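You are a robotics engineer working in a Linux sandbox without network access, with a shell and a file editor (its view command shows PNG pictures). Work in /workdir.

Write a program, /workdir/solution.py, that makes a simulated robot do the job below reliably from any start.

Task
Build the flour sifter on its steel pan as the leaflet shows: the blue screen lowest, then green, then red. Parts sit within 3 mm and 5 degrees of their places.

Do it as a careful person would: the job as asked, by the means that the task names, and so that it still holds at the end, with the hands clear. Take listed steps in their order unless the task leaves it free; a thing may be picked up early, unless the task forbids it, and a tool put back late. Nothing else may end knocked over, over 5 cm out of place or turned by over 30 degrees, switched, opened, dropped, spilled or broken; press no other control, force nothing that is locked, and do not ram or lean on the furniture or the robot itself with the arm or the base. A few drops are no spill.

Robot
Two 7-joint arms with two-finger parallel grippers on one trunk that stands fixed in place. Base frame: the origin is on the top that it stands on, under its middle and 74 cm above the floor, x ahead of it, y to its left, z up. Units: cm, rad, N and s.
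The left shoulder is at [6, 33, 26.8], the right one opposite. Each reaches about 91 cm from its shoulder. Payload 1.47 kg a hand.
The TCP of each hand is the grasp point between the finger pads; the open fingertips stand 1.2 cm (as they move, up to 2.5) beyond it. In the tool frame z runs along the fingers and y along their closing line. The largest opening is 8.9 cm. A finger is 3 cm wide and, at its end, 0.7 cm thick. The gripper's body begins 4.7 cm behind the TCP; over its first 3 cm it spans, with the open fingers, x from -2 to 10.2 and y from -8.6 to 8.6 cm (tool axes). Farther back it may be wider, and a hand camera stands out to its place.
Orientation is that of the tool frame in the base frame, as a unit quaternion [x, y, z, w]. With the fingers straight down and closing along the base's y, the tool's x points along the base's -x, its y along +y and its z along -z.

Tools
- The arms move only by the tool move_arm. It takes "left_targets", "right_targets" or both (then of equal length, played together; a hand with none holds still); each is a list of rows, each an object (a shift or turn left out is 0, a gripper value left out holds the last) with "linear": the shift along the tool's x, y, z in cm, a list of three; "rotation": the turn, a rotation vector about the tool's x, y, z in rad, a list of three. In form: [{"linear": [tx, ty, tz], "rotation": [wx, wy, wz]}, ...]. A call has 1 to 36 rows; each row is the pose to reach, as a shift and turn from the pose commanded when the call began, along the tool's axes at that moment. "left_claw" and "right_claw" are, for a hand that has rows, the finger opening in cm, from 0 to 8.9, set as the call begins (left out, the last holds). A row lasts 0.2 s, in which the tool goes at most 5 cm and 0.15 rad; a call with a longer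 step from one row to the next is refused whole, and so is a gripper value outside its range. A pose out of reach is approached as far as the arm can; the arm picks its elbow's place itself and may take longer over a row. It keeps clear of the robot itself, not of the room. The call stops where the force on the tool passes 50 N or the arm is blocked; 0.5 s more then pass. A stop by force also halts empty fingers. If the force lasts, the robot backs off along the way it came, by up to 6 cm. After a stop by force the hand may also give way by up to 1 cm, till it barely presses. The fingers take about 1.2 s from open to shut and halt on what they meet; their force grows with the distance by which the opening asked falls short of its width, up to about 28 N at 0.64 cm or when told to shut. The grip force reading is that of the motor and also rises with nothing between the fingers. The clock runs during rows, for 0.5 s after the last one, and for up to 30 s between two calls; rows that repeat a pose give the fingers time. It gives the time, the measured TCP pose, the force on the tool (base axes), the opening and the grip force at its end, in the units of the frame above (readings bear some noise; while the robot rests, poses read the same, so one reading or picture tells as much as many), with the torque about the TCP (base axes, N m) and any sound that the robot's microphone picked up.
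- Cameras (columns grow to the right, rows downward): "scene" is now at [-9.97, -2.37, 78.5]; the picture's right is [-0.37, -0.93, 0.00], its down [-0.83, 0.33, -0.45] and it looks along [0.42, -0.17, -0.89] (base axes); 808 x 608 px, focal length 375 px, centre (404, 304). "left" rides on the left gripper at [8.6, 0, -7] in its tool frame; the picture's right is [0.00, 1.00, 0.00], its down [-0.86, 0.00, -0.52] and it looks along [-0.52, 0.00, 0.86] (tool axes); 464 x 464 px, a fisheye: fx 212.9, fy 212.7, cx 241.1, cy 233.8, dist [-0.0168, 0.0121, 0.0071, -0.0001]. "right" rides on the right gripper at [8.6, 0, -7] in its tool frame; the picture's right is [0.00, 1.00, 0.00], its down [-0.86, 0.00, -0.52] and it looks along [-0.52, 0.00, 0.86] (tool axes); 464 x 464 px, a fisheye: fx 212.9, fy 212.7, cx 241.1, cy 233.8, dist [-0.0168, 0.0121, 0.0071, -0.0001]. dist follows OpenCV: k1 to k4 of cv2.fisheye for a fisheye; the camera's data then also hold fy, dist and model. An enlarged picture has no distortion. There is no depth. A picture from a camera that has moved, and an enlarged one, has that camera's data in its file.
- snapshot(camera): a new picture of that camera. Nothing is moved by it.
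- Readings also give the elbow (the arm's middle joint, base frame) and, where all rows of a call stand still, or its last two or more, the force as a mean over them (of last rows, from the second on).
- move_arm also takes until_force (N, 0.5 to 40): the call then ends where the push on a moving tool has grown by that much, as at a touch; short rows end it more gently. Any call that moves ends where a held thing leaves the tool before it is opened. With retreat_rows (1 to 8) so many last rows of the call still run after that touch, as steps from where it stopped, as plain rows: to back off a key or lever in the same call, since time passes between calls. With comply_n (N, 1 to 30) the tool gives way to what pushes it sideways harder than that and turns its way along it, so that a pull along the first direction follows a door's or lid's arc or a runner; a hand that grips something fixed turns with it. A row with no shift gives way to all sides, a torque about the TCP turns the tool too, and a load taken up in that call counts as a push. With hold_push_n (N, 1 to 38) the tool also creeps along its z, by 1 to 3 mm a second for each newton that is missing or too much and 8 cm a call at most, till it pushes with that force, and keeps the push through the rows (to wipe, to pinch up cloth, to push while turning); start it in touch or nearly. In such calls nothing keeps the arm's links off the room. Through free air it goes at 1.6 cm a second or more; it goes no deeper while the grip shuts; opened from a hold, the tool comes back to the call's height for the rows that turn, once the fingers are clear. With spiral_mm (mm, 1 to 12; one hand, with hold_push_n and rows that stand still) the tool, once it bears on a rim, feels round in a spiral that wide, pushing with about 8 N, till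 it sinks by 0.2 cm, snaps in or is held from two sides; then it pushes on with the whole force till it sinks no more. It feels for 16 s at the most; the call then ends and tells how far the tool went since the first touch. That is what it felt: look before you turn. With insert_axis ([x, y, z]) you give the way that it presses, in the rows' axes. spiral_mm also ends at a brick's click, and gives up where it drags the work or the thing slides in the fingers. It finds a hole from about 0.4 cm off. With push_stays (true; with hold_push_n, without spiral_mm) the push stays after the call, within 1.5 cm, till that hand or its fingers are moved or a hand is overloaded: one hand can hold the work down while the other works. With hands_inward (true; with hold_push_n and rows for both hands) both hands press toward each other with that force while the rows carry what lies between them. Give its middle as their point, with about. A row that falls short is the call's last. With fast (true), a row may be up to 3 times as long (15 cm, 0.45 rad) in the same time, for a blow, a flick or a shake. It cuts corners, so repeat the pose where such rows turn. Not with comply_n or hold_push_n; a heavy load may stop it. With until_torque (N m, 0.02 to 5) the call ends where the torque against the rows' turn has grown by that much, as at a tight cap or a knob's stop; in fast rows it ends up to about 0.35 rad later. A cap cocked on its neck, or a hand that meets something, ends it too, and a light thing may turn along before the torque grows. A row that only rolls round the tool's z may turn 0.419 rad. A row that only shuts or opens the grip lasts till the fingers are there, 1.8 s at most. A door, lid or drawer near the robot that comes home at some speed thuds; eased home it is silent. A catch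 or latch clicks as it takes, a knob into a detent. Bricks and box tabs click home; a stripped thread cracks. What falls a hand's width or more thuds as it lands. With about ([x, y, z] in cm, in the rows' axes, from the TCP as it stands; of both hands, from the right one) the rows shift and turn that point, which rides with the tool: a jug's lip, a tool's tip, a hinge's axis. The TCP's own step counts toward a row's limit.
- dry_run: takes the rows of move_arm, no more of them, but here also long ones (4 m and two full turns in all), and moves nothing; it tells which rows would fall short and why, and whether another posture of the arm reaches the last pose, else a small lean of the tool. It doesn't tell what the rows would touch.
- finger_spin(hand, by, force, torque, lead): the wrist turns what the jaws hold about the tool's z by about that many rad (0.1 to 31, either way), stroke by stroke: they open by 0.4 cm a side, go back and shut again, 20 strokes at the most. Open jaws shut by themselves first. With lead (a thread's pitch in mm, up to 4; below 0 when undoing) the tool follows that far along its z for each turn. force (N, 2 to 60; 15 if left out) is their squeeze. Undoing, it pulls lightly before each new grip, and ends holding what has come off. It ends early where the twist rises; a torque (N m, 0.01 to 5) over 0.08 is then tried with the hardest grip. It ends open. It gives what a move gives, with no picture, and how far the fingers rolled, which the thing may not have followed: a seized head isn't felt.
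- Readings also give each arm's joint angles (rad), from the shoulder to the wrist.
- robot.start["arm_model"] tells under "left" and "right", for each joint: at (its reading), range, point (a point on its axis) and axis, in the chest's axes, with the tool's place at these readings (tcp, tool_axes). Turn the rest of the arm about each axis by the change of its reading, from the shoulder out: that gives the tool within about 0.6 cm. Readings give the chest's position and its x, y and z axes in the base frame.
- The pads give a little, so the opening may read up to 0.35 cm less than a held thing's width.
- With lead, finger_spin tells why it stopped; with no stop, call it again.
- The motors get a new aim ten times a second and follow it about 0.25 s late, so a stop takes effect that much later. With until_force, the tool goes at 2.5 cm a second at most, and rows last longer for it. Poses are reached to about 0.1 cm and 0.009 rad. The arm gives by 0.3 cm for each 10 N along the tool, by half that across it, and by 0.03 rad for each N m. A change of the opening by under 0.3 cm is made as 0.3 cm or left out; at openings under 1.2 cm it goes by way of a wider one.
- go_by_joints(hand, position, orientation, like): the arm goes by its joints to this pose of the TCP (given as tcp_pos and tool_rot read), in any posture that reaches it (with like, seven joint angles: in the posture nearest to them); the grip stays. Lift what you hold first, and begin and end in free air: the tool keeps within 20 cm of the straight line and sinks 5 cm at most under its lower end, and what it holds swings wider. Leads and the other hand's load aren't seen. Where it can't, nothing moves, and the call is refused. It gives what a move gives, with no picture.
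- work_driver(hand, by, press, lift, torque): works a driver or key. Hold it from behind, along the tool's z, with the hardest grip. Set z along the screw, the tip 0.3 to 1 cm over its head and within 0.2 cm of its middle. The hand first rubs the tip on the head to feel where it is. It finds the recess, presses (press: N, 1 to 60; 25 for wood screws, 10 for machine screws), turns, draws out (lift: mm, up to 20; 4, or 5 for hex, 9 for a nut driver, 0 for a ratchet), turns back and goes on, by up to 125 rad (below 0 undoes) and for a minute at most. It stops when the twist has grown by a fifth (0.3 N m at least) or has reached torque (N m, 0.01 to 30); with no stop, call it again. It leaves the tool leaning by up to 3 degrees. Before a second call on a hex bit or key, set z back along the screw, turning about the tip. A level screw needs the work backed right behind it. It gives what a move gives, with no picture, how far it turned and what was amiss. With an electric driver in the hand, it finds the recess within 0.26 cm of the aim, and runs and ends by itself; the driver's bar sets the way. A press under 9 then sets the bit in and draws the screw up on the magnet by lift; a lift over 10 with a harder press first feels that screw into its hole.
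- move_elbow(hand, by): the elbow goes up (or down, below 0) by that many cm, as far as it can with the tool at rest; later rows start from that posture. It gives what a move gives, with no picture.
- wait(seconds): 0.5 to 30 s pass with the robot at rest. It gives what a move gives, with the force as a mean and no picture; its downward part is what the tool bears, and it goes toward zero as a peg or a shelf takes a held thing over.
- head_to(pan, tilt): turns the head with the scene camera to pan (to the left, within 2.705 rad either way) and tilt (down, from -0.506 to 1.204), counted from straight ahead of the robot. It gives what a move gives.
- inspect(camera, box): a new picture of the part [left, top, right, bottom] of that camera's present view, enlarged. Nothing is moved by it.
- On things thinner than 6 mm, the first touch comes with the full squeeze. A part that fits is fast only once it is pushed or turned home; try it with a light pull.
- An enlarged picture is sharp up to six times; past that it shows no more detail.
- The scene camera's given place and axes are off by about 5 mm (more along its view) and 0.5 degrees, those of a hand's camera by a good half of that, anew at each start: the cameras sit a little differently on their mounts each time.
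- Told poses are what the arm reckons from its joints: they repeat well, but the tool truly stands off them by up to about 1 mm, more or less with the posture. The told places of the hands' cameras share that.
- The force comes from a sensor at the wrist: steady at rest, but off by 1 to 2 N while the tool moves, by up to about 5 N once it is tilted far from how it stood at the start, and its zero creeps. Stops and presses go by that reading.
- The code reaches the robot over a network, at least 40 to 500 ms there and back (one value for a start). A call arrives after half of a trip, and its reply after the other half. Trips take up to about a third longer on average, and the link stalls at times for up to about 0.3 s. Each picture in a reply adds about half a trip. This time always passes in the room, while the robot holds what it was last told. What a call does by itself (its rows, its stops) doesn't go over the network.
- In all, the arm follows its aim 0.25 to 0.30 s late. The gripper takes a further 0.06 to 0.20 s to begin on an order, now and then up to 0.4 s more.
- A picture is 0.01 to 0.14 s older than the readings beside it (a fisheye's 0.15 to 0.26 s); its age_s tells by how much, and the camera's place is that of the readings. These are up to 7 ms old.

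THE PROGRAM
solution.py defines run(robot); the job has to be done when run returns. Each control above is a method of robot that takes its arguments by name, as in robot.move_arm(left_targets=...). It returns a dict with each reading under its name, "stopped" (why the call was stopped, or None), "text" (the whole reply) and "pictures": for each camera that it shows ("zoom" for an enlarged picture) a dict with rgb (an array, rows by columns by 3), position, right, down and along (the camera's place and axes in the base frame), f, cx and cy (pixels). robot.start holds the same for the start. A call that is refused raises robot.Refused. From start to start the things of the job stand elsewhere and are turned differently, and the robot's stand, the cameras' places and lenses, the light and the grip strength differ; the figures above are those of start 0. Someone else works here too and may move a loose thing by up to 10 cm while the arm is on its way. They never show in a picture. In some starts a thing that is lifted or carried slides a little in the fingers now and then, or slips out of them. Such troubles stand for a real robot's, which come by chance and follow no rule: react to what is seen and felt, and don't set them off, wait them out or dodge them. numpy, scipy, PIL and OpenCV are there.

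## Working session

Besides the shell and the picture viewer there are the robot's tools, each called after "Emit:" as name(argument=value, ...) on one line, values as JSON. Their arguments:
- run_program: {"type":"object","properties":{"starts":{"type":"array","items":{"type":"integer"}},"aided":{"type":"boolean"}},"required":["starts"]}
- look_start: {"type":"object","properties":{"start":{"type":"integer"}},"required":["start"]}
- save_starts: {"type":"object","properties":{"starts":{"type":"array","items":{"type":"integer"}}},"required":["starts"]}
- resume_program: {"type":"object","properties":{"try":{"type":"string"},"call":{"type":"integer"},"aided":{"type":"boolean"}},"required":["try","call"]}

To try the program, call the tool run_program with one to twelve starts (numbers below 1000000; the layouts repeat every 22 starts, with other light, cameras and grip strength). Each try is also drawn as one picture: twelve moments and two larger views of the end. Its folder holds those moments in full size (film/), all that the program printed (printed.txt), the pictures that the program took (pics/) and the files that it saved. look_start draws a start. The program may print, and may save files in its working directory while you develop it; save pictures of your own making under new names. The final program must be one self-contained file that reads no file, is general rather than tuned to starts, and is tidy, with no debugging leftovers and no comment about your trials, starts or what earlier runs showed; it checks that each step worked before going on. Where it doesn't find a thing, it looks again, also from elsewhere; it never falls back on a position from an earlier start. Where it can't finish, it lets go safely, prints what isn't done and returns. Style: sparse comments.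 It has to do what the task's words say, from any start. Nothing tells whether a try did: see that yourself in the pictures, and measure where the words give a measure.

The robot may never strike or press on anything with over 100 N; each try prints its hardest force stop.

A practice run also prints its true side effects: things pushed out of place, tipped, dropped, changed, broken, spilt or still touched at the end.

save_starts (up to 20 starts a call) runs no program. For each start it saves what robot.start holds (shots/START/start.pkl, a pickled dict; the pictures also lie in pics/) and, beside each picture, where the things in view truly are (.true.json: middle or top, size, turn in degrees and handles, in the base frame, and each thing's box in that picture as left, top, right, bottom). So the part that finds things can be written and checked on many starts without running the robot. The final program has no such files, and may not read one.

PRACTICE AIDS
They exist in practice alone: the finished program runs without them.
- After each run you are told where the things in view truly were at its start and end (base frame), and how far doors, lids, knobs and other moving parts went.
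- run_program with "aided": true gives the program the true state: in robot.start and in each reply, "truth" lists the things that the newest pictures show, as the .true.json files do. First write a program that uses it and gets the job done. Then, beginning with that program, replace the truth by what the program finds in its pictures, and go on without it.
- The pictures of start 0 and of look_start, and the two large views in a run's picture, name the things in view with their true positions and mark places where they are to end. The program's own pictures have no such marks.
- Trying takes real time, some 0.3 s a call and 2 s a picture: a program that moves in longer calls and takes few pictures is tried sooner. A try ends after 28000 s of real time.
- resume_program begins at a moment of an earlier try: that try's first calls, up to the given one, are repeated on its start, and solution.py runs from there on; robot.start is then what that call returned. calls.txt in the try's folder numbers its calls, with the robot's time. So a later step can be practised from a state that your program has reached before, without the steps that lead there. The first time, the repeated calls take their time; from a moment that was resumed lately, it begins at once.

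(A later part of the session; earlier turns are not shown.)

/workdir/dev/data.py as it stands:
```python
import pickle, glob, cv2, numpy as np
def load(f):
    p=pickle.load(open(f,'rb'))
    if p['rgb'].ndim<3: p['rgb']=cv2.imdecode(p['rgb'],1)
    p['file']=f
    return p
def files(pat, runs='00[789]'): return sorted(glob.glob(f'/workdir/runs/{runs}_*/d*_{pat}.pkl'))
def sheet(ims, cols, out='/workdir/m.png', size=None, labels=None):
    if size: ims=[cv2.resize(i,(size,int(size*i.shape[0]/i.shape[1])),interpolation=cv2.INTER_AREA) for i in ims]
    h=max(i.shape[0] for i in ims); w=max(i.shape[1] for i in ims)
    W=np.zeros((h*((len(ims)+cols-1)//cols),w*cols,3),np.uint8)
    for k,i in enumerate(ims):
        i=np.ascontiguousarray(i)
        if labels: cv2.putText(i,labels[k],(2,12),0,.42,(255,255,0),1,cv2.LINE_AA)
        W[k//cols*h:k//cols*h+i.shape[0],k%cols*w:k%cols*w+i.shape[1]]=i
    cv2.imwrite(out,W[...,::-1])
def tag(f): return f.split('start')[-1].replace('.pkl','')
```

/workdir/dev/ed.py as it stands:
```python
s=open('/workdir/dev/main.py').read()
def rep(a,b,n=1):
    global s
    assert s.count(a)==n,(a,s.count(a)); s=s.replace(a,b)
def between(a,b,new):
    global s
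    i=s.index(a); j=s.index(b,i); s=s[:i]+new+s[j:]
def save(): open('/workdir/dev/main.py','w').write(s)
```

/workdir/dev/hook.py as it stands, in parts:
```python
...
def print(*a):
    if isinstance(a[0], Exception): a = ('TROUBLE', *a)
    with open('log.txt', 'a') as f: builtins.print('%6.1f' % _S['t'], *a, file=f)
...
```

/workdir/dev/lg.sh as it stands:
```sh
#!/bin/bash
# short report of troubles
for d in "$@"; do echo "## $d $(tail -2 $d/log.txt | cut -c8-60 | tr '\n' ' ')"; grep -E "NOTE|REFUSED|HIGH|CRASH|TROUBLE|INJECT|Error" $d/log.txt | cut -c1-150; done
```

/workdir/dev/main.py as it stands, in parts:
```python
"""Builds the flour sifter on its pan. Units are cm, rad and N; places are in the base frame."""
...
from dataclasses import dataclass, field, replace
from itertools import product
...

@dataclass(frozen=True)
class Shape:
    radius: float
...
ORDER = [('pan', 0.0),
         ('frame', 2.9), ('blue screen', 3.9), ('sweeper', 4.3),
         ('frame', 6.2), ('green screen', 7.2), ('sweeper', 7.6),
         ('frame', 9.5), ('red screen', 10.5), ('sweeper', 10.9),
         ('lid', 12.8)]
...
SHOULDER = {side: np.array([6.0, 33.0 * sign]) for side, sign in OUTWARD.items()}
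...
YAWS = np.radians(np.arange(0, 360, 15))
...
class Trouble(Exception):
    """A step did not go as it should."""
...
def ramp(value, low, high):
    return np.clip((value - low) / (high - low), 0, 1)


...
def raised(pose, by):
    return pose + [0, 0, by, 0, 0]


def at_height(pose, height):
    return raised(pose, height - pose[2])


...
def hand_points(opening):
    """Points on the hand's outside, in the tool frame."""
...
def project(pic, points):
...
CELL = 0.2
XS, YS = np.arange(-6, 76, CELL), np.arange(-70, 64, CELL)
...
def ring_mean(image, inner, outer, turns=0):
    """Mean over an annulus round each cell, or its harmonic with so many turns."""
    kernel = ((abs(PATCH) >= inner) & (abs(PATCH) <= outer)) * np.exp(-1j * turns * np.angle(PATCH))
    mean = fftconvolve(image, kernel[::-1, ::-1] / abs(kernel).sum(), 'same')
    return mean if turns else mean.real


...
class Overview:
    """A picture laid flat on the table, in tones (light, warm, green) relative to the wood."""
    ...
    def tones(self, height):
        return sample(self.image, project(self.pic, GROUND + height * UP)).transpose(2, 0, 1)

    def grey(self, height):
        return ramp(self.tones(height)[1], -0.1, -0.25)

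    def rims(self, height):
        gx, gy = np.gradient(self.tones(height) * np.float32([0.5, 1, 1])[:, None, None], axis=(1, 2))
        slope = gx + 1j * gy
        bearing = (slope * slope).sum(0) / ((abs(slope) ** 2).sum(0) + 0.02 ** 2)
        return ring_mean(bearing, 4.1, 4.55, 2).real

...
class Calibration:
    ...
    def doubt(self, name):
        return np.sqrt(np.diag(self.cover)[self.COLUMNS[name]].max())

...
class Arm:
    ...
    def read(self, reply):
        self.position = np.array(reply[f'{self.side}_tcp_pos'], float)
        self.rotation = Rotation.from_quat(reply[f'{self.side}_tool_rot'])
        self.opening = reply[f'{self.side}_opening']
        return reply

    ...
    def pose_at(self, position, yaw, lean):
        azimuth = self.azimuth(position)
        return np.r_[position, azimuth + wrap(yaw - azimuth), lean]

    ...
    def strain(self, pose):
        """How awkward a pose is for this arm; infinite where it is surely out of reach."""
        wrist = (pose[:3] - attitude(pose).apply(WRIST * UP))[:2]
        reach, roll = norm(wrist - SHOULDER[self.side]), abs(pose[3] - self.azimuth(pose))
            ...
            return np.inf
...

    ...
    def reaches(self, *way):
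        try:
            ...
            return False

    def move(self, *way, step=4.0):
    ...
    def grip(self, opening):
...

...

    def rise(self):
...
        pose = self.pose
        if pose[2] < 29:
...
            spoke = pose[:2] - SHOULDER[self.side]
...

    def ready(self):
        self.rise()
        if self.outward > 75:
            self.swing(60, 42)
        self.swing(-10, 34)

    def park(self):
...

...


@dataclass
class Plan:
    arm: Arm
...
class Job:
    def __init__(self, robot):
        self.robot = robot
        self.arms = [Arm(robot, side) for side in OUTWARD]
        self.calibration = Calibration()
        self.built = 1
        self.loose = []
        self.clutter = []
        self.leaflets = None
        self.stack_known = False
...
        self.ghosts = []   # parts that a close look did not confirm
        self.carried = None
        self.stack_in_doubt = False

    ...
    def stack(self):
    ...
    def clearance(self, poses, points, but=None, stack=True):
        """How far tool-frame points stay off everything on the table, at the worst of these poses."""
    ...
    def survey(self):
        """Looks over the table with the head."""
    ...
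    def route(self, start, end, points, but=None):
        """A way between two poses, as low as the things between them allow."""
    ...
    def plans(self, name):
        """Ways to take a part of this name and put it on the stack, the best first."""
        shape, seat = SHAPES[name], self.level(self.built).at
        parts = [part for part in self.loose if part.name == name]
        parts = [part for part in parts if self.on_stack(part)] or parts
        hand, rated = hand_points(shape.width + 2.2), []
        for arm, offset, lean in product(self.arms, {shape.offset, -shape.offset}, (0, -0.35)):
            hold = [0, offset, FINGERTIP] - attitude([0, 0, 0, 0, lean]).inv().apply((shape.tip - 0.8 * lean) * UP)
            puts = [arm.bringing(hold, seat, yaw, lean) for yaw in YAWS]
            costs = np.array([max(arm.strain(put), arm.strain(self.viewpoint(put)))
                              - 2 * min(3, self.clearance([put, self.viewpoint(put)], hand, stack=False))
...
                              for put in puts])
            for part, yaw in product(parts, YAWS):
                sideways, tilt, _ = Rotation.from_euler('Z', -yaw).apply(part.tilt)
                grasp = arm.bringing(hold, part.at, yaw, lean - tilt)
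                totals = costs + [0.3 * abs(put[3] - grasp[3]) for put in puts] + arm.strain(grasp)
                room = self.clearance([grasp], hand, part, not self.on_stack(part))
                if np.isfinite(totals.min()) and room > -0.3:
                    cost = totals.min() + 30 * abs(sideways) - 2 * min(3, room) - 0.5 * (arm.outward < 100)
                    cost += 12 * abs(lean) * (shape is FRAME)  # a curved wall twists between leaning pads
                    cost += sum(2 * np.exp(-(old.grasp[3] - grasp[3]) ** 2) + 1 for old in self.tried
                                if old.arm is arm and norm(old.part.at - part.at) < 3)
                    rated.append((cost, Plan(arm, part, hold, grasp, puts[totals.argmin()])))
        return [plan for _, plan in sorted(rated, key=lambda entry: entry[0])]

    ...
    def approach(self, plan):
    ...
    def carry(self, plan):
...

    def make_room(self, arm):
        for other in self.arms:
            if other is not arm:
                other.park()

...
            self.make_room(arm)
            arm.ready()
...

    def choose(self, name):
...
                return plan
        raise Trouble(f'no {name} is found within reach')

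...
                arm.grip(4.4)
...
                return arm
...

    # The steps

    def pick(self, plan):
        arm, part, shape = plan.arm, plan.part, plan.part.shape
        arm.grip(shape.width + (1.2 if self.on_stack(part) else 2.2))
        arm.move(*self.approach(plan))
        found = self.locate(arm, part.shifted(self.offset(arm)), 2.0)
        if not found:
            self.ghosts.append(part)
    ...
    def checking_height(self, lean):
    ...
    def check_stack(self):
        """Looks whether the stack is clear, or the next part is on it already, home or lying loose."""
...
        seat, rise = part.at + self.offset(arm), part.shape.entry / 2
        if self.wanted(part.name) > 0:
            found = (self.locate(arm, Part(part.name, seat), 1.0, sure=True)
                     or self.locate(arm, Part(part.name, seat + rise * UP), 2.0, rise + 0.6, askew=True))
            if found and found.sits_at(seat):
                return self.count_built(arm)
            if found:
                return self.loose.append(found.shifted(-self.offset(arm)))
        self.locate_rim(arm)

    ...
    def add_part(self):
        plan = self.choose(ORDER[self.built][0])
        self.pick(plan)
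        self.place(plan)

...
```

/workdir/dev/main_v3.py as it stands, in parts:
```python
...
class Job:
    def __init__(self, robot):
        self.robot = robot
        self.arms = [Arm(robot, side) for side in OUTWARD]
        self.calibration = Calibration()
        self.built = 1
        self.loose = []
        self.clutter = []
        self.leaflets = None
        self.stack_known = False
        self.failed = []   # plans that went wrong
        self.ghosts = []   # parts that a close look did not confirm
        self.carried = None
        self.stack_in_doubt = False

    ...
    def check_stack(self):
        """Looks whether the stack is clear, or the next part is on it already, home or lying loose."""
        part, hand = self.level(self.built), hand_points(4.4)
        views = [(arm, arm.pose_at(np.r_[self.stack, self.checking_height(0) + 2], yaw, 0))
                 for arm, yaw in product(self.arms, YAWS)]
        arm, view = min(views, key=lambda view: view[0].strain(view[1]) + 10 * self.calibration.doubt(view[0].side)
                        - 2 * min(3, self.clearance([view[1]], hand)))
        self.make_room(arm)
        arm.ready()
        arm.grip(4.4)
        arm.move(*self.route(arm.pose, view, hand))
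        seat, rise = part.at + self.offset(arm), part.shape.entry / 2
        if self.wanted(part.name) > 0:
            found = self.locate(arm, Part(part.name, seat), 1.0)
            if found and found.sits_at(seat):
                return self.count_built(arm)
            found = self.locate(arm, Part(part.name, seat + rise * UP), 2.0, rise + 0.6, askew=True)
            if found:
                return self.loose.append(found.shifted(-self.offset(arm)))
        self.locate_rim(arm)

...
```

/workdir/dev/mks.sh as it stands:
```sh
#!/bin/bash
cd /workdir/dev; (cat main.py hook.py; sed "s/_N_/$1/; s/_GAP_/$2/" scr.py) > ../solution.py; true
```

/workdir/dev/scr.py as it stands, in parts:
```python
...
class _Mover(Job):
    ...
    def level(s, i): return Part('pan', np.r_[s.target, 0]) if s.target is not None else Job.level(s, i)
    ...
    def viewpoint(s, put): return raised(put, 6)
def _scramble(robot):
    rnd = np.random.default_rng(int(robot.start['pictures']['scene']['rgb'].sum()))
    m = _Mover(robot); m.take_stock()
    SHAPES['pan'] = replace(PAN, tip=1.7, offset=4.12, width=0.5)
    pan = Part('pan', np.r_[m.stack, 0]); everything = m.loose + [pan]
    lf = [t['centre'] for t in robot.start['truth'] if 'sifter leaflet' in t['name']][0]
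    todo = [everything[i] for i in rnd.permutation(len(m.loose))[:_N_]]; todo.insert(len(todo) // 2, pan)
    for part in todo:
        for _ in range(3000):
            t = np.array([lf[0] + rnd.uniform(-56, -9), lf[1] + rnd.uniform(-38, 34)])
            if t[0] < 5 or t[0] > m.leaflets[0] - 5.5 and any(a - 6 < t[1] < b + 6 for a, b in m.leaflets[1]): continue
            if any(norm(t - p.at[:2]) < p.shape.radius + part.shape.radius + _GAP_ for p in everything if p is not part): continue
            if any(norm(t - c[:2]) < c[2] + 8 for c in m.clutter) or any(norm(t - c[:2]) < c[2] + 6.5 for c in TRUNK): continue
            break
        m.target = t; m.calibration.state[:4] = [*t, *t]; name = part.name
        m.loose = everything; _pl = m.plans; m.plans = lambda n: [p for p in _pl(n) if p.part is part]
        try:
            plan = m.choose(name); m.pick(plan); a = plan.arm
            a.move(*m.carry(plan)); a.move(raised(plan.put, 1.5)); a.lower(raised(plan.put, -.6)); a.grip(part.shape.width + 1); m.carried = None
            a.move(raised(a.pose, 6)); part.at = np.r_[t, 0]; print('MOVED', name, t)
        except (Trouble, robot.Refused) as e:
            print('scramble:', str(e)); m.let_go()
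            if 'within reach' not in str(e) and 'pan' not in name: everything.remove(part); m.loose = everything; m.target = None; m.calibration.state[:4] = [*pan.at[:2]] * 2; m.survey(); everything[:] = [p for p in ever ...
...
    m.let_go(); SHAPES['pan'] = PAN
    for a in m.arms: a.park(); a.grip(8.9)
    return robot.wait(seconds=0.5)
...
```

```bash
cd /workdir/dev && python3 - <<'E'
from ed import *
between("    def rise(self):","    def ready(self):",'''    def rise(self):
        """Up, and in toward the shoulder as far as that height needs, or else away from the trunk."""
        pose = self.pose
        if pose[2] < 29:
            up, high = at_height(pose, max(pose[2], 21)), at_height(pose, 31)
            spoke = pose[:2] - SHOULDER[self.side]
            inward = high + np.r_[spoke * (np.clip(norm(spoke), 28, 52) / norm(spoke) - 1), 0, 0, 0]
            forward = high + [10, 0, 0, 0, 0]
            ways = [[up, inward], [up, forward], [forward]]
            self.move(*next((way for way in ways if self.reaches(*way)), ways[0]))

''')
between("    def make_room(self, arm):","    # The steps",'''    def make_room(self, arm):
        for other in self.arms:
            if other is not arm:
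                other.park()

    def by_turns(self, options):
        """Goes through the best options of each arm, with that arm standing ready."""
        for arm in dict.fromkeys(option.arm for option in options):
            self.make_room(arm)
            arm.ready()
            yield from [option for option in options if option.arm is arm][:20]

    def choose(self, name):
        for plan in self.by_turns(self.plans(name)):
            self.tried.append(plan)
            if plan.arm.reaches(*self.approach(plan), plan.grasp, *self.carry(plan), raised(plan.put, 5), plan.put):
                return plan
        raise Trouble(f'no {name} is found within reach')

    def look_down_on_stack(self):
        """Takes an empty hand over the stack."""
        place, hand = np.r_[self.stack, self.checking_height(0) + 2], hand_points(4.4)
        views = [View(arm, arm.pose_at(place, yaw, 0)) for arm, yaw in product(self.arms, YAWS)]
        views.sort(key=lambda view: view.arm.strain(view.pose) + 10 * self.calibration.doubt(view.arm.side)
                   - 2 * min(3, self.clearance([view.pose], hand)))
        for arm, pose in self.by_turns(views):
            way = self.route(arm.pose, pose, hand)
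            if arm.reaches(*way):
                arm.grip(4.4)
                arm.move(*way)
                return arm
        raise Trouble('the stack is out of reach')

''')
between("        part, hand = self.level(self.built), hand_points(4.4)\n","        seat, rise =","""        arm, part = self.look_down_on_stack(), self.level(self.built)
""")
rep("""        plan = self.choose(ORDER[self.built][0])
        self.failed.append(plan)
""","""        plan = self.choose(ORDER[self.built][0])
""")
rep("        self.failed = []   # plans that went wrong\n","        self.tried = []    # plans for the next part\n")
rep("self.failed","self.tried",2)
rep("""                              - 2 * min(3, self.clearance([put, self.viewpoint(put)], hand, stack=False))
""","""                              - 2 * min(3, self.clearance([put, self.viewpoint(put)], hand, stack=False))
                              + sum(0.3 * (abs(old.put[3] - put[3]) < 0.4) for old in self.tried if old.arm is arm)
""")
rep("""@dataclass
class Plan:""","""View = namedtuple('View', 'arm pose')


@dataclass
class Plan:""")
rep("from dataclasses import","from collections import namedtuple\nfrom dataclasses import")
save()
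E
sed -i "s/        except (Trouble, robot.Refused) as e:\n//" scr.py && python3 - <<'E'
s=open('/workdir/dev/scr.py').read()
s=s.replace("            if 'within reach' not in str(e): break\n","            if 'within reach' not in str(e) and 'pan' not in name: everything.remove(part); m.loose = everything; m.target = None; m.calibration.state[:4] = [*pan.at[:2]] * 2; m.survey(); everything[:] = [p for p in everything] + [p for p in m.loose if all(norm(p.at - q.at) > 3 for q in everything)]\n            elif 'within reach' not in str(e): break\n")
s=s.replace("        del m.plans","        del m.plans; m.tried = []")
open('/workdir/dev/scr.py','w').write(s)
E
./mks.sh 5 0.8; python3 -c "import main"
```

```text
(no output)
```

Emit:
run_program(starts=[154,162,167,168,169,170,171,172,173,174], aided=true)

```text
start 154: the program ran to its end; ended at 599 s after 504 calls; force stops 0; side effects: none; picture: runs/023_start154/film.png
truly, at the start (base frame, cm): sifter pan middle [36.4, -22.2, 1.8], turned -92.0 degrees; sieve frame middle [11.9, -6.0, 2.0], turned -95.0 degrees; fine screen middle [34.2, -33.4, 1.1], turned -4.0 degrees; sweeper middle [43.8, 2.6, 0.8], turned 51.0 degrees; sieve frame middle [19.4, -48.1, 2.0], turned 2.0 degrees; medium screen middle [46.1, -11.7, 1.1], turned -91.0 degrees; sweeper middle [38.8, -55.5, 0.8], turned 158.0 degrees; sieve frame middle [24.8, 1.8, 2.0], turned 161.0 degrees; coarse screen middle [31.4, -45.6, 1.1], turned -91.0 degrees; sweeper middle [22.2, -23.4, 0.8], turned 32.0 degrees; sifter lid middle [46.0, -34.2, 1.5], turned -66.0 degrees; flour sifter leaflet middle [63.4, -23.0, 13.3], turned -90.0 degrees; spindle middle [41.5, 17.8, 8.1], turned -90.0 degrees; spindle holder middle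 [41.5, 17.8, 1.5], turned -90.0 degrees; crank middle [46.5, 29.9, 1.9], turned -90.0 degrees; setting ring middle [39.5, 26.5, 0.5], turned -90.0 degrees
truly, at the end (base frame, cm): sifter pan middle [11.7, -13.9, 1.8], turned -55.0 degrees; sieve frame middle [11.8, -13.9, 8.2], turned -55.0 degrees; fine screen middle [11.7, -13.9, 5.0], turned 21.0 degrees; sweeper middle [12.4, -13.7, 5.1], turned 21.0 degrees; sieve frame middle [11.7, -13.9, 11.5], turned 150.0 degrees; medium screen middle [11.7, -13.9, 8.3], turned -136.0 degrees; sweeper middle [11.0, -13.9, 8.4], turned 172.0 degrees; sieve frame middle [11.8, -13.9, 4.9], turned 150.0 degrees; coarse screen middle [8.8, -59.4, 1.1], turned -136.0 degrees; sweeper middle [29.6, -39.0, 0.8], turned 16.0 degrees; sifter lid middle [42.6, -21.8, 1.5], turned -81.0 degrees

start 162: the program ran to its end; ended at 734 s after 431 calls; force stops 0; side effects: none; picture: runs/023_start162/film.png
truly, at the start (base frame, cm): sifter pan middle [31.1, 1.7, 1.8], turned -178.0 degrees; sieve frame middle [12.2, 10.2, 2.0], turned -108.0 degrees; fine screen middle [32.0, -10.4, 1.1], turned -99.0 degrees; sweeper middle [49.5, 31.3, 0.8], turned 11.0 degrees; sieve frame middle [13.5, -4.0, 2.0], turned -118.0 degrees; medium screen middle [27.7, 15.5, 1.1], turned -82.0 degrees; sweeper middle [32.4, -24.9, 0.8], turned 172.0 degrees; sieve frame middle [19.9, 27.8, 2.0], turned -177.0 degrees; coarse screen middle [10.8, -17.9, 1.1], turned -94.0 degrees; sweeper middle [39.9, 14.2, 0.8], turned 166.0 degrees; sifter lid middle [43.5, -5.0, 1.5], turned -90.0 degrees; flour sifter leaflet middle [58.4, 2.0, 13.3], turned -90.0 degrees
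truly, at the end (base frame, cm): sifter pan middle [35.6, 8.8, 1.8], turned 77.0 degrees; sieve frame middle [35.6, 8.7, 4.9], turned -142.0 degrees; fine screen middle [35.6, 8.7, 5.0], turned -100.0 degrees; sweeper middle [36.1, 9.4, 11.7], turned 56.0 degrees; sieve frame middle [35.7, 8.8, 8.2], turned -114.0 degrees; medium screen middle [35.7, 8.8, 8.3], turned -82.0 degrees; sweeper middle [34.9, 8.4, 5.1], turned -159.0 degrees; sieve frame middle [35.6, 8.8, 11.5], turned -164.0 degrees; coarse screen middle [35.7, 8.8, 11.6], turned -64.0 degrees; sweeper middle [35.0, 9.1, 8.4], turned 156.0 degrees; sifter lid middle [30.7, -13.3, 1.5], turned -42.0 degrees

start 167: the program ran to its end; ended at 505 s after 341 calls; force stops 0; side effects: none; picture: runs/023_start167/film.png
truly, at the start (base frame, cm): sifter pan middle [26.7, -1.6, 1.8], turned 94.0 degrees; sieve frame middle [25.9, 10.9, 2.0], turned 52.0 degrees; fine screen middle [54.8, -34.1, 1.1], turned 62.0 degrees; sweeper middle [43.4, 29.0, 0.8], turned 36.0 degrees; sieve frame middle [12.0, -5.6, 2.0], turned -108.0 degrees; medium screen middle [40.0, 9.2, 1.1], turned -58.0 degrees; sweeper middle [20.2, -26.9, 0.8], turned 47.0 degrees; sieve frame middle [11.3, 10.9, 2.0], turned -87.0 degrees; coarse screen middle [41.9, -33.8, 1.1], turned -14.0 degrees; sweeper middle [30.1, 25.5, 0.8], turned 143.0 degrees; sifter lid middle [39.2, -19.8, 1.5], turned -100.0 degrees; flour sifter leaflet middle [63.4, -3.0, 13.3], turned -90.0 degrees
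truly, at the end (base frame, cm): sifter pan middle [31.8, -21.5, 1.8], turned 63.0 degrees; sieve frame middle [31.7, -21.5, 8.2], turned 22.0 degrees; fine screen middle [31.8, -21.5, 5.0], turned 92.0 degrees; sweeper middle [31.5, -20.8, 11.7], turned 120.0 degrees; sieve frame middle [31.8, -21.5, 4.9], turned -140.0 degrees; medium screen middle [31.8, -21.6, 8.3], turned -88.0 degrees; sweeper middle [32.3, -20.9, 8.4], turned 53.0 degrees; sieve frame middle [31.8, -21.5, 11.5], turned -134.0 degrees; coarse screen middle [31.9, -21.5, 11.6], turned 1.0 degrees; sweeper middle [31.9, -20.8, 5.1], turned 77.0 degrees; sifter lid middle [31.8, -21.5, 14.3], turned -95.0 degrees

start 168: the program ran to its end; ended at 675 s after 338 calls; force stops 0; side effects: none; picture: runs/023_start168/film.png
truly, at the start (base frame, cm): sifter pan middle [29.4, 2.4, 1.8], turned 178.0 degrees; sieve frame middle [15.3, 13.1, 2.0], turned -152.0 degrees; fine screen middle [30.1, -12.9, 1.1], turned -106.0 degrees; sweeper middle [42.4, 20.6, 0.8], turned 34.0 degrees; sieve frame middle [15.5, -3.5, 2.0], turned -172.0 degrees; medium screen middle [27.9, 14.7, 1.1], turned -96.0 degrees; sweeper middle [45.6, -27.8, 0.8], turned 67.0 degrees; sieve frame middle [21.1, 30.2, 2.0], turned -152.0 degrees; coarse screen middle [12.9, -16.5, 1.1], turned -61.0 degrees; sweeper middle [39.8, 11.1, 0.8], turned -62.0 degrees; sifter lid middle [43.5, -5.0, 1.5], turned -90.0 degrees; light switch rocker middle [68.4, -50.0, 45.3], turned to 7.0 degrees (shut -7.0, open 7.0); flour sifter leaflet middle [58.4, 2.0, 13.3], turned -90.0 degrees; spindle middle [36.5, 42.8, 8.1], turned -90.0 degrees
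truly, at the end (base frame, cm): sifter pan middle [27.1, -28.2, 1.8], turned 150.0 degrees; sieve frame middle [27.2, -28.2, 4.9], turned -68.0 degrees; fine screen middle [27.1, -28.2, 5.0], turned -46.0 degrees; sweeper middle [27.9, -28.0, 8.4], turned 19.0 degrees; sieve frame middle [27.2, -28.2, 11.5], turned -175.0 degrees; medium screen middle [27.2, -28.3, 8.3], turned -126.0 degrees; sweeper middle [27.9, -28.3, 5.1], turned -7.0 degrees; sieve frame middle [27.2, -28.3, 8.2], turned -62.0 degrees; coarse screen middle [27.3, -28.3, 11.6], turned -62.0 degrees; sweeper middle [27.1, -29.0, 11.7], turned -106.0 degrees; sifter lid middle [27.2, -28.2, 14.3], turned -151.0 degrees
truly, parts that move: light switch rocker turns from -7 (shut) to 7 (open) degrees: 7 at the start, 7 to 7 on the way, 7 at the end

start 169: the program ran to its end; ended at 530 s after 306 calls; force stops 0; side effects: none; picture: runs/023_start169/film.png
truly, at the start (base frame, cm): sifter pan middle [34.1, -3.1, 1.8], turned -92.0 degrees; sieve frame middle [21.0, 10.0, 2.0], turned 113.0 degrees; fine screen middle [33.9, -19.8, 1.1], turned -31.0 degrees; sweeper middle [19.6, 25.7, 0.8], turned 166.0 degrees; sieve frame middle [17.8, -12.0, 2.0], turned 69.0 degrees; medium screen middle [37.6, 10.6, 1.1], turned -79.0 degrees; sweeper middle [15.2, -25.1, 0.8], turned -163.0 degrees; sieve frame middle [38.9, 25.4, 2.0], turned -169.0 degrees; coarse screen middle [36.2, -34.6, 1.1], turned -99.0 degrees; sweeper middle [47.3, 3.3, 0.8], turned -93.0 degrees; sifter lid middle [47.5, -8.4, 1.5], turned -86.0 degrees; flour sifter leaflet middle [63.9, -3.0, 13.3], turned -89.0 degrees; light switch rocker middle [73.4, -55.0, 45.3], turned to 7.0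 degrees (shut -7.0, open 7.0)
truly, at the end (base frame, cm): sifter pan middle [47.3, -40.0, 1.8], turned -136.0 degrees; sieve frame middle [47.3, -40.0, 4.9], turned 40.0 degrees; fine screen middle [47.4, -40.0, 5.0], turned -61.0 degrees; sweeper middle [46.5, -40.2, 8.4], turned -162.0 degrees; sieve frame middle [47.2, -40.0, 8.2], turned 83.0 degrees; medium screen middle [47.2, -40.0, 8.3], turned -124.0 degrees; sweeper middle [46.7, -39.6, 5.1], turned 150.0 degrees; sieve frame middle [47.3, -40.0, 11.5], turned -169.0 degrees; coarse screen middle [47.3, -40.0, 11.6], turned -128.0 degrees; sweeper middle [54.7, 29.2, 0.8], turned -62.0 degrees; sifter lid middle [22.5, -21.8, 1.5], turned -115.0 degrees
truly, parts that move: light switch rocker turns from -7 (shut) to 7 (open) degrees: 7 at the start, 7 to 7 on the way, 7 at the end

start 170: the program ran to its end; ended at 549 s after 332 calls; force stops 0; side effects: none; picture: runs/023_start170/film.png
truly, at the start (base frame, cm): sifter pan middle [35.0, -13.0, 1.8], turned -90.0 degrees; sieve frame middle [19.3, -0.7, 2.0], turned -81.0 degrees; fine screen middle [22.6, -16.1, 1.1], turned 19.0 degrees; sweeper middle [53.6, 14.6, 0.8], turned 80.0 degrees; sieve frame middle [40.3, -43.8, 2.0], turned -136.0 degrees; medium screen middle [45.5, -9.4, 1.1], turned -10.0 degrees; sweeper middle [37.0, -24.4, 0.8], turned 160.0 degrees; sieve frame middle [24.0, 14.4, 2.0], turned 81.0 degrees; coarse screen middle [24.0, -33.9, 1.1], turned 15.0 degrees; sweeper middle [47.6, 2.1, 0.8], turned -72.0 degrees; sifter lid middle [48.2, -20.6, 1.5], turned -91.0 degrees; flour sifter leaflet middle [63.4, -13.0, 13.3], turned -90.0 degrees; spindle middle [41.5, 27.8, 8.1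], turned -90.0 degrees; spindle holder middle [41.5, 27.8, 1.5], turned -90.0 degrees
truly, at the end (base frame, cm): sifter pan middle [37.8, -16.7, 1.8], turned -104.0 degrees; sieve frame middle [37.9, -16.7, 11.5], turned -81.0 degrees; fine screen middle [37.9, -16.7, 5.0], turned 4.0 degrees; sweeper middle [38.6, -16.5, 8.4], turned 21.0 degrees; sieve frame middle [37.9, -16.8, 4.9], turned -104.0 degrees; medium screen middle [37.9, -16.7, 8.3], turned 20.0 degrees; sweeper middle [37.2, -16.8, 5.1], turned -169.0 degrees; sieve frame middle [37.9, -16.8, 8.2], turned 53.0 degrees; coarse screen middle [38.0, -16.7, 11.6], turned 30.0 degrees; sweeper middle [37.3, -16.8, 11.7], turned -178.0 degrees; sifter lid middle [37.9, -16.7, 14.3], turned 13.0 degrees

start 171: the program ran to its end; ended at 552 s after 340 calls; force stops 0; side effects: none; picture: runs/023_start171/film.png
truly, at the start (base frame, cm): sifter pan middle [29.6, 1.9, 1.8], turned -82.0 degrees; sieve frame middle [11.2, 11.3, 2.0], turned 164.0 degrees; fine screen middle [45.1, -26.1, 1.1], turned 16.0 degrees; sweeper middle [36.9, 26.3, 0.8], turned 119.0 degrees; sieve frame middle [19.4, -11.8, 2.0], turned -134.0 degrees; medium screen middle [28.2, 15.6, 1.1], turned -120.0 degrees; sweeper middle [19.3, -0.2, 0.8], turned 127.0 degrees; sieve frame middle [25.4, 29.0, 2.0], turned -85.0 degrees; coarse screen middle [40.5, -13.4, 1.1], turned -158.0 degrees; sweeper middle [48.7, 33.3, 0.8], turned 127.0 degrees; sifter lid middle [41.8, 2.3, 1.5], turned -21.0 degrees; flour sifter leaflet middle [59.1, 1.9, 13.3], turned -89.0 degrees; spindle middle [36.5, 42.8, 8.1], turned -90.0 degrees
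truly, at the end (base frame, cm): sifter pan middle [45.4, 29.0, 1.8], turned -127.0 degrees; sieve frame middle [45.5, 29.1, 8.2], turned 165.0 degrees; fine screen middle [45.4, 29.0, 5.0], turned -59.0 degrees; sweeper middle [45.1, 29.7, 11.7], turned 104.0 degrees; sieve frame middle [45.4, 29.0, 4.9], turned -122.0 degrees; medium screen middle [45.4, 29.1, 8.3], turned -59.0 degrees; sweeper middle [44.7, 28.8, 5.1], turned -159.0 degrees; sieve frame middle [45.4, 29.1, 11.5], turned -98.0 degrees; coarse screen middle [45.4, 29.0, 11.6], turned -98.0 degrees; sweeper middle [44.7, 29.2, 8.4], turned 174.0 degrees; sifter lid middle [45.4, 29.0, 14.3], turned 24.0 degrees

start 172: the program ran to its end; ended at 505 s after 331 calls; force stops 0; side effects: none; picture: runs/023_start172/film.png
truly, at the start (base frame, cm): sifter pan middle [35.2, -17.6, 1.8], turned -63.0 degrees; sieve frame middle [23.0, 1.9, 2.0], turned -121.0 degrees; fine screen middle [42.7, -31.5, 1.1], turned -83.0 degrees; sweeper middle [34.5, 6.1, 0.8], turned -131.0 degrees; sieve frame middle [11.3, -15.0, 2.0], turned -72.0 degrees; medium screen middle [23.2, -13.1, 1.1], turned 7.0 degrees; sweeper middle [42.8, -44.4, 0.8], turned -129.0 degrees; sieve frame middle [46.9, 17.2, 2.0], turned 87.0 degrees; coarse screen middle [26.7, -33.5, 1.1], turned 6.0 degrees; sweeper middle [40.0, -5.1, 0.8], turned 170.0 degrees; sifter lid middle [48.2, -19.4, 1.5], turned -92.0 degrees; flour sifter leaflet middle [64.4, -10.2, 13.3], turned -89.0 degrees; spindle middle [41.5, 27.8, 8.1], turned -90.0 degrees; spindle holder middle [41.5, 27.8, 1.5], turned -90.0 degrees
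truly, at the end (base frame, cm): sifter pan middle [19.2, 12.0, 1.8], turned -20.0 degrees; sieve frame middle [19.2, 12.0, 4.9], turned -121.0 degrees; fine screen middle [19.2, 12.1, 5.0], turned -54.0 degrees; sweeper middle [18.9, 11.4, 8.4], turned -116.0 degrees; sieve frame middle [19.2, 12.1, 8.2], turned -27.0 degrees; medium screen middle [19.3, 12.1, 8.3], turned 23.0 degrees; sweeper middle [19.7, 11.6, 11.7], turned -38.0 degrees; sieve frame middle [19.2, 12.1, 11.5], turned 89.0 degrees; coarse screen middle [19.2, 12.0, 11.6], turned 66.0 degrees; sweeper middle [18.4, 12.3, 5.1], turned 171.0 degrees; sifter lid middle [19.2, 12.0, 14.3], turned -62.0 degrees

start 173: the program ran to its end; ended at 698 s after 443 calls; force stops 0; side effects: sifter sweeper1 on the floor; picture: runs/023_start173/film.png
truly, at the start (base frame, cm): sifter pan middle [28.7, -0.2, 1.8], turned -93.0 degrees; sieve frame middle [19.2, 18.5, 2.0], turned -3.0 degrees; fine screen middle [28.0, -12.2, 1.1], turned -77.0 degrees; sweeper middle [46.2, 32.2, 0.8], turned -102.0 degrees; sieve frame middle [12.3, 0.0, 2.0], turned -169.0 degrees; medium screen middle [30.5, 11.8, 1.1], turned 179.0 degrees; sweeper middle [15.9, -20.9, 0.8], turned 82.0 degrees; sieve frame middle [25.3, 29.8, 2.0], turned 179.0 degrees; coarse screen middle [35.4, -25.1, 1.1], turned 33.0 degrees; sweeper middle [43.0, 10.7, 0.8], turned -38.0 degrees; sifter lid middle [43.5, -5.0, 1.5], turned -90.0 degrees; flour sifter leaflet middle [58.4, 2.0, 13.3], turned -90.0 degrees
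truly, at the end (base frame, cm): sifter pan middle [6.8, -18.0, 1.8], turned -119.0 degrees; sieve frame middle [10.8, -20.7, 4.2], turned -130.0 degrees; fine screen middle [15.0, -22.9, 3.7], turned 100.0 degrees; sweeper middle [17.4, -25.2, 1.9], turned 88.0 degrees; sieve frame middle [24.0, -28.9, 4.3], turned 50.0 degrees; medium screen middle [22.4, -27.2, 3.8], turned -168.0 degrees; sieve frame middle [18.1, -26.1, 4.3], turned 54.0 degrees; coarse screen middle [32.0, -35.4, 1.1], turned -11.0 degrees; sweeper middle [26.2, -34.2, 0.8], turned -53.0 degrees; sifter lid middle [9.0, 14.7, 1.5], turned -86.0 degrees

start 174: the program ran to its end; ended at 521 s after 333 calls; force stops 0; side effects: none; picture: runs/023_start174/film.png
truly, at the start (base frame, cm): sifter pan middle [31.3, 0.6, 1.8], turned 2.0 degrees; sieve frame middle [13.8, 9.7, 2.0], turned 166.0 degrees; fine screen middle [38.5, -10.5, 1.1], turned -90.0 degrees; sweeper middle [55.8, 31.5, 0.8], turned -16.0 degrees; sieve frame middle [27.2, -13.4, 2.0], turned -167.0 degrees; medium screen middle [34.1, 15.2, 1.1], turned -87.0 degrees; sweeper middle [53.1, -30.7, 0.8], turned -151.0 degrees; sieve frame middle [33.1, 27.3, 2.0], turned -165.0 degrees; coarse screen middle [32.1, -28.9, 1.1], turned -102.0 degrees; sweeper middle [41.2, 5.2, 0.8], turned 165.0 degrees; sifter lid middle [48.5, -5.0, 1.5], turned -90.0 degrees; flour sifter leaflet middle [63.4, 2.0, 13.3], turned -90.0 degrees; spindle middle [41.5, 42.8, 8.1], turned -90.0 degrees; spindle holder middle [41.5, 42.8, 1.5], turned -90.0 degrees
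truly, at the end (base frame, cm): sifter pan middle [49.1, -23.0, 1.8], turned -34.0 degrees; sieve frame middle [49.1, -23.0, 8.2], turned 100.0 degrees; fine screen middle [49.1, -23.0, 5.0], turned -105.0 degrees; sweeper middle [49.5, -23.6, 8.4], turned -63.0 degrees; sieve frame middle [49.1, -23.0, 4.9], turned -175.0 degrees; medium screen middle [49.2, -23.0, 8.3], turned 3.0 degrees; sweeper middle [49.3, -23.8, 11.7], turned -78.0 degrees; sieve frame middle [49.1, -23.0, 11.5], turned 150.0 degrees; coarse screen middle [49.2, -23.0, 11.6], turned 165.0 degrees; sweeper middle [48.5, -22.5, 5.1], turned 135.0 degrees; sifter lid middle [49.1, -23.0, 14.3], turned -120.0 degrees
```

```bash
cd /workdir && dev/lg.sh runs/023_start1{54,62,69,73} | cut -c1-140 | uniq -f1 -c | head -60; echo; grep -h "dry:" runs/023_start154/log.txt | tail -3 | cut -c1-200;  grep " view " runs/023_start154/log.txt | tail -2 | cut -c1-200; echo; tail -n 12 runs/023_start162/log.txt | cut -c1-200
```

```text
      1 ## runs/023_start154 Not done: red screen, sweeper, lid cpu 22.1 
      8  461.4 TROUBLE no red screen is found within reach
      1 ## runs/023_start162 The sifter is built. cpu 19.4 
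      1  560.5    NOTE move_arm stopped in row 8 (right hand): the held thing left the tool; the commanded pose is now the measured one ['heard: thu
      1  560.5 TROUBLE right arm: stopped in row 8 (right hand): the held thing left the tool; the commanded pose is now the measured one
      3  600.9 TROUBLE the lid is not between the fingers
      1 ## runs/023_start169 Not done: sweeper, lid cpu 12.7 
      8  500.1 TROUBLE no sweeper is found within reach
      1 ## runs/023_start173 Not done: lid cpu 15.2 
      2  489.4 TROUBLE the stack is not seen where it was
      1  521.4 TROUBLE the stack is not clear to build on
      1  566.6    NOTE move_arm None ['heard: thud']
      1  566.6 TROUBLE the stack is not seen where it was
      1  567.5    NOTE move_arm None ['heard: thud']
      1  599.6 TROUBLE the stack is not seen where it was
      1  599.6 TROUBLE the stack is not clear to build on
      1  622.7 TROUBLE the stack is not seen where it was
      1  622.7 TROUBLE the stack is not clear to build on
      1  645.4 TROUBLE the stack is not seen where it was
      1  645.4 TROUBLE the stack is not clear to build on
      1  667.3 TROUBLE the stack is not seen where it was
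      1  667.3 TROUBLE the stack is not clear to build on
      1  687.7 TROUBLE the stack is not seen where it was
      1  687.7 TROUBLE the stack is not clear to build on

 587.9    dry: right hand would fall short: row 13, 14, 15, 16, 17, 18, 19, 20, 21 (row 13: joint 4 at its end (1 is at the shoulder); short by 0.6 cm and 0.017 rad; another p
 587.9    dry: right hand would fall short: row 15, 16, 17, 18, 19, 20, 21, 22 (row 15: the arm would meet the robot's body; short by 4.1 cm and 0.314 rad; another posture of 
 587.9    dry: right hand would fall short: row 16, 17, 18, 19, 20, 21, 22, 23, 24 (row 16: the arm would meet the robot's body; short by 4.1 cm and 0.419 rad; another posture
 581.0   view 61 stack [ 11.68 -13.87] lid[ 44. -21.] sweeper[ 31. -39.] missing ['red screen']
 583.9   view 62 stack [ 11.68 -13.87] lid[ 44. -21.] sweeper[ 31. -39.] red screen[  9. -59.] missing []

 664.7   leaflets (np.float64(49.40000000000005), [array([-19.4,  26. ]), array([48.8, 57.8])]) clutter [[71.0, 56.0, 2.0], [53.0, 57.0, 2.0], [44.0, 53.0, 2.0], [37.0, 43.0, 4.0], [36.0, 52.0, 2.0]]
 676.0    fit 66 lid [36.01  8.88 11.57] d [-0.29  0.3  -1.4 ] tilt [-0.1 -0.2] f 668 score 0.53
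 680.6 == 10 lid left grasp [35.32  9.07 15.25  0.52  0.  ] put [35.62  8.77 16.65 -0.26  0.  ] clear -0.7
 685.9    fit 67 lid [35.78  9.16 11.76] d [ 0.09 -0.52  0.19] tilt [ 0.  -0.1] f 482 score 0.49
 692.5 TROUBLE the lid is not between the fingers
 705.2   view 68 stack [35.62  8.77]  missing ['lid']
 705.2   leaflets (np.float64(49.40000000000005), [array([-19.4,  26. ]), array([48.8, 57.8])]) clutter [[71.0, 56.0, 2.0], [53.0, 57.0, 2.0], [44.0, 53.0, 2.0], [37.0, 43.0, 4.0], [36.0, 52.0, 2.0]]
 716.7    fit 69 lid [35.93  8.93 11.67] d [-0.37  0.35 -1.31] tilt [ 0.1 -0.4] f 673 score 0.45
 716.7    fit 70 lid [36.31  8.57 12.78] d [ 0.01 -0.01 -0.55] tilt [-0.1 -0.4] f 548 score 0.49
 733.6 END [35.6, 8.8, 1.8] [('sift', 1.5, 22.64), ('siev', 4.9, 0.1), ('fine', 5.0, 0.1), ('swee', 5.1, 0.81), ('siev', 8.2, 0.1), ('medi', 8.3, 0.1), ('swee', 8.4, 0.67), ('siev', 11.5, 0.0), ('coar
 733.6 The sifter is built.
 733.6 cpu 19.4
```

View /workdir/runs/023_start173/film.png

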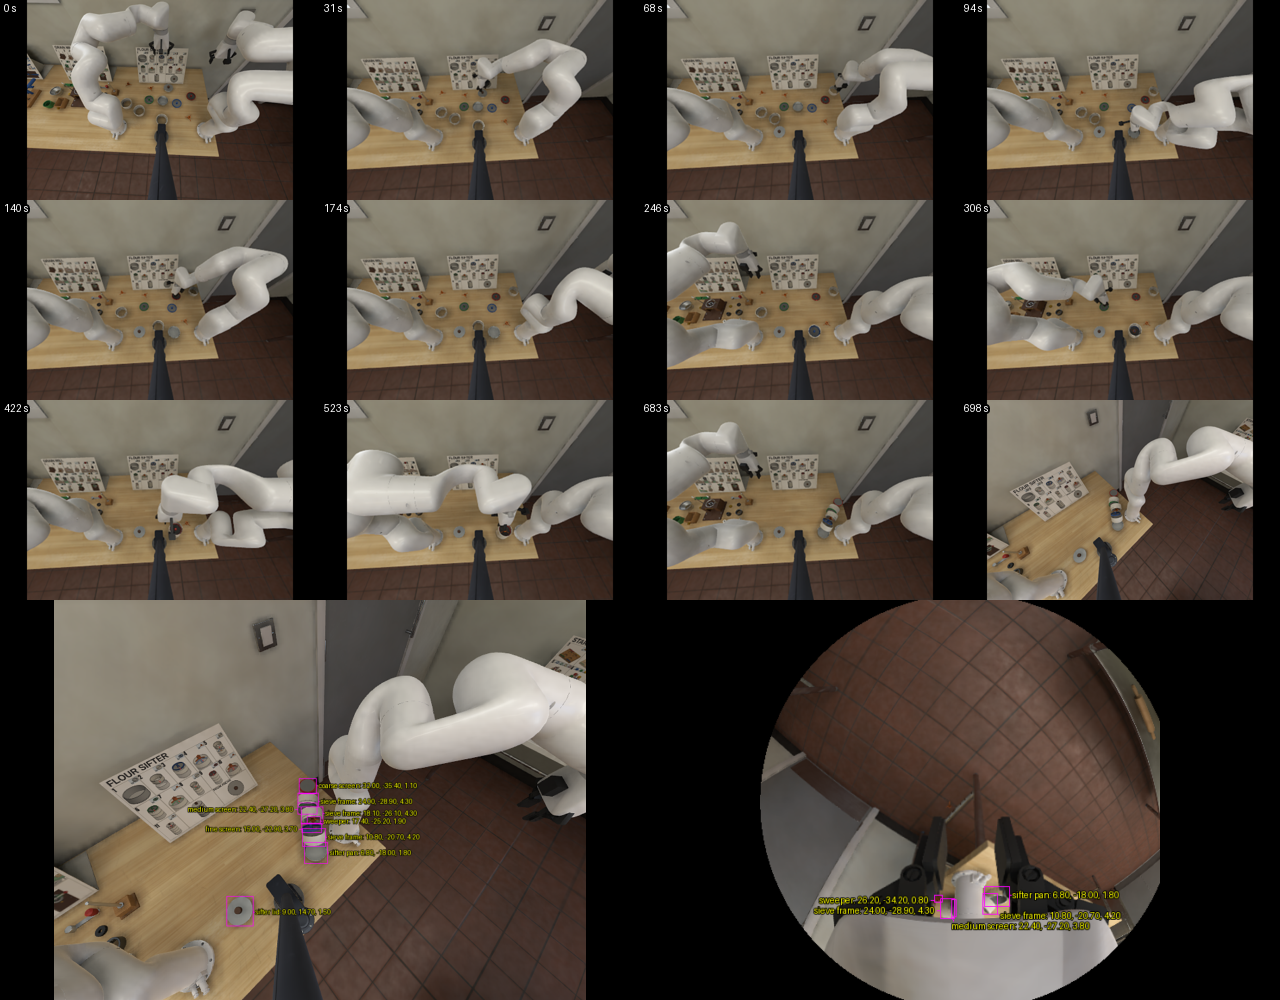

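```bash
cd /workdir && awk '$1>465 && $1<600' runs/023_start173/log.txt | grep -v -e drift -e leaflets | cut -c1-190; echo;  awk '$1>545 && $1<650' runs/023_start162/log.txt | grep -v -e drift -e leaflets | cut -c1-190; ls runs/023_start162/d05[5-9]* runs/023_start162/d06[0-2]* | xargs -n1 basename | tr '\n' ' '
```

```text
 473.4 == 10 lid right grasp [ 8.6  14.2   3.85  2.36  0.  ] put [  7.33 -11.13  16.65   3.14   0.  ] clear 4.2
 480.5    fit 57 lid [ 9.13 15.13 -0.13] d [0.62 0.45 0.02] tilt [ 0.4 -0.2] f 504 score 0.68
 489.4    fit 58 pan [  5.2  -11.33   9.66] d [-1.73 -0.48 -0.09] tilt [0. 0.] f 342 score 0.09
 489.4 TROUBLE the stack is not seen where it was
 509.3   view 59 stack [  7.33 -11.13] lid[ 9. 14.] missing []
 521.4    fit 60 pan [ 6.03 -9.68  9.25] d [-1.47  1.18  0.07] tilt [-0. -0.] f 698 score 0.10
 521.4 TROUBLE the stack is not seen where it was
 521.4 TROUBLE the stack is not clear to build on
 532.1   view 61 stack [  4.4 -15.6] lid[ 9. 14.] missing []
 544.3    fit 62 pan [  6.6  -16.99   9.17] d [ 1.88 -1.47 -0.  ] tilt [-0.  -0.1] f 705 score 0.71
 549.4 == 10 lid left grasp [ 8.82 13.57  3.98 -1.31 -0.35] put [  6.89 -16.46  16.78   0.79  -0.35] clear 3.1
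 555.5    fit 63 lid [ 9.24 15.38 -0.55] d [0.61 0.44 0.03] tilt [ 0.2 -0.2] f 478 score 0.74
 566.6    NOTE move_arm None ['heard: thud']
 566.6    fit 64 pan [  7.57 -16.75   9.2 ] d [ 1.76  0.56 -0.12] tilt [ 0.1 -0. ] f 431 score 0.10
 566.6 TROUBLE the stack is not seen where it was
 567.5    NOTE move_arm None ['heard: thud']
 588.0   view 65 stack [  6.28 -17.07] lid[ 9. 14.] missing []
 599.6    fit 66 pan [  7.98 -17.47   9.09] d [ 1.97 -0.57 -0.09] tilt [ 0. -0.] f 700 score 0.10
 599.6 TROUBLE the stack is not seen where it was
 599.6 TROUBLE the stack is not clear to build on

 546.2 == 10 lid right grasp [ 41.   -15.8    3.85   0.52   0.  ] put [35.62  8.77 16.65  0.79  0.  ] clear 3.8
 551.9    fit 58 lid [ 40.64 -15.42  -0.04] d [-0.25  0.18  0.03] tilt [0.1 0.2] f 504 score 0.68
 560.5    NOTE move_arm stopped in row 8 (right hand): the held thing left the tool; the commanded pose is now the measured one ['heard: thud']
 560.5 TROUBLE right arm: stopped in row 8 (right hand): the held thing left the tool; the commanded pose is now the measured one
 574.1   view 59 stack [35.62  8.77]  missing ['lid']
 585.9    fit 60 lid [36.02  8.87 11.56] d [-0.28  0.29 -1.4 ] tilt [-0.2 -0.1] f 674 score 0.53
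 589.8 == 10 lid left grasp [35.33  9.07 15.25 -0.79  0.  ] put [35.62  8.77 16.65 -0.79  0.  ] clear -0.8
 594.6    fit 61 lid [36.05  8.85 11.76] d [ 0.03 -0.01  0.2 ] tilt [-0.1 -0.1] f 485 score 0.49
 600.9 TROUBLE the lid is not between the fingers
 613.1   view 62 stack [35.62  8.77]  missing ['lid']
 624.4    fit 63 lid [36.01  8.88 11.57] d [-0.29  0.3  -1.39] tilt [-0.1 -0.1] f 668 score 0.52
 639.0 == 10 lid right grasp [35.33  9.07 15.26  1.05 -0.  ] put [35.62  8.77 16.65  1.31  0.  ] clear -0.7
 645.4    fit 64 lid [35.09  8.28 11.27] d [-0.03 -0.91 -0.06] tilt [ 0.2 -0. ] f 516 score 0.47
d055_fit_sweeper.pkl d056_fit_sweeper.pkl d057_fit_pan.pkl d058_fit_lid.pkl d059_view.pkl d060_fit_lid.pkl d061_fit_lid.pkl d062_view.pkl 
```

```bash
cd /workdir && python3 - <<'E'
import sys; sys.path.insert(0,'dev')
from data import *
from main import *
p=load(glob.glob('runs/023_start162/d059_*')[0]); o=Overview(p)
print([t for t in p['truth'] if 'lid' in t['name']])
i,j=int((31.2-XS[0])/CELL),int((-13.3-YS[0])/CELL)
light, warm, green = o.tones(0.9); r=o.rims(.9); w=r[i-8:i+9,j-8:j+9]; a,b=np.unravel_index(w.argmax(),w.shape); i+=a-8;j+=b-8
colours = dict(blue=ramp(warm, -0.5, -0.85), green=ramp(green, 0.08, 0.28), red=ramp(green, -0.1, -0.3) * ramp(warm, -0.25, 0))
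kl,kw,_=o.tones(2.5); g=o.grey(.9)
print('rim',w.max(),'col',[ring_mean(c,0,5)[i,j].round(3) for c in colours.values()],'light',ring_mean(light,2.4,5.4)[i,j],'dark',ring_mean(ramp(o.tones(3.8)[0], -0.5, -0.8), 4.8, 5.4)[i,j])
print('knob',(ring_mean(kl,0,.8)-ring_mean(light,2.4,4))[i,j],(ring_mean(kw,0,.8)-ring_mean(warm,2.4,4))[i,j],'disc',ring_mean(g,2.4,4)[i,j],ring_mean(g,4.8,5.4)[i,j])
u,v=project(p,[31,-13.3,1]).astype(int); sheet([cv2.resize(p['rgb'][v-70:v+70,u-70:u+70],(420,420))],1)
E
```

```text
[{'name': 'sifter lid', 'centre': [30.7, -13.3, 1.5], 'size': [8.8, 8.8, 3.0], 'yaw': -42.0, 'tilt': 180, 'foot_top_z': [0.0, 3.0]}]
rim 0.9194621799446026 col [np.float64(0.0), np.float64(-0.0), np.float64(0.0)] light -0.17644222061196757 dark 3.886088445828606e-09
knob 0.0638216020297935 0.005041454131814671 disc 1.0000000056444536 0.0029998863404795025
```

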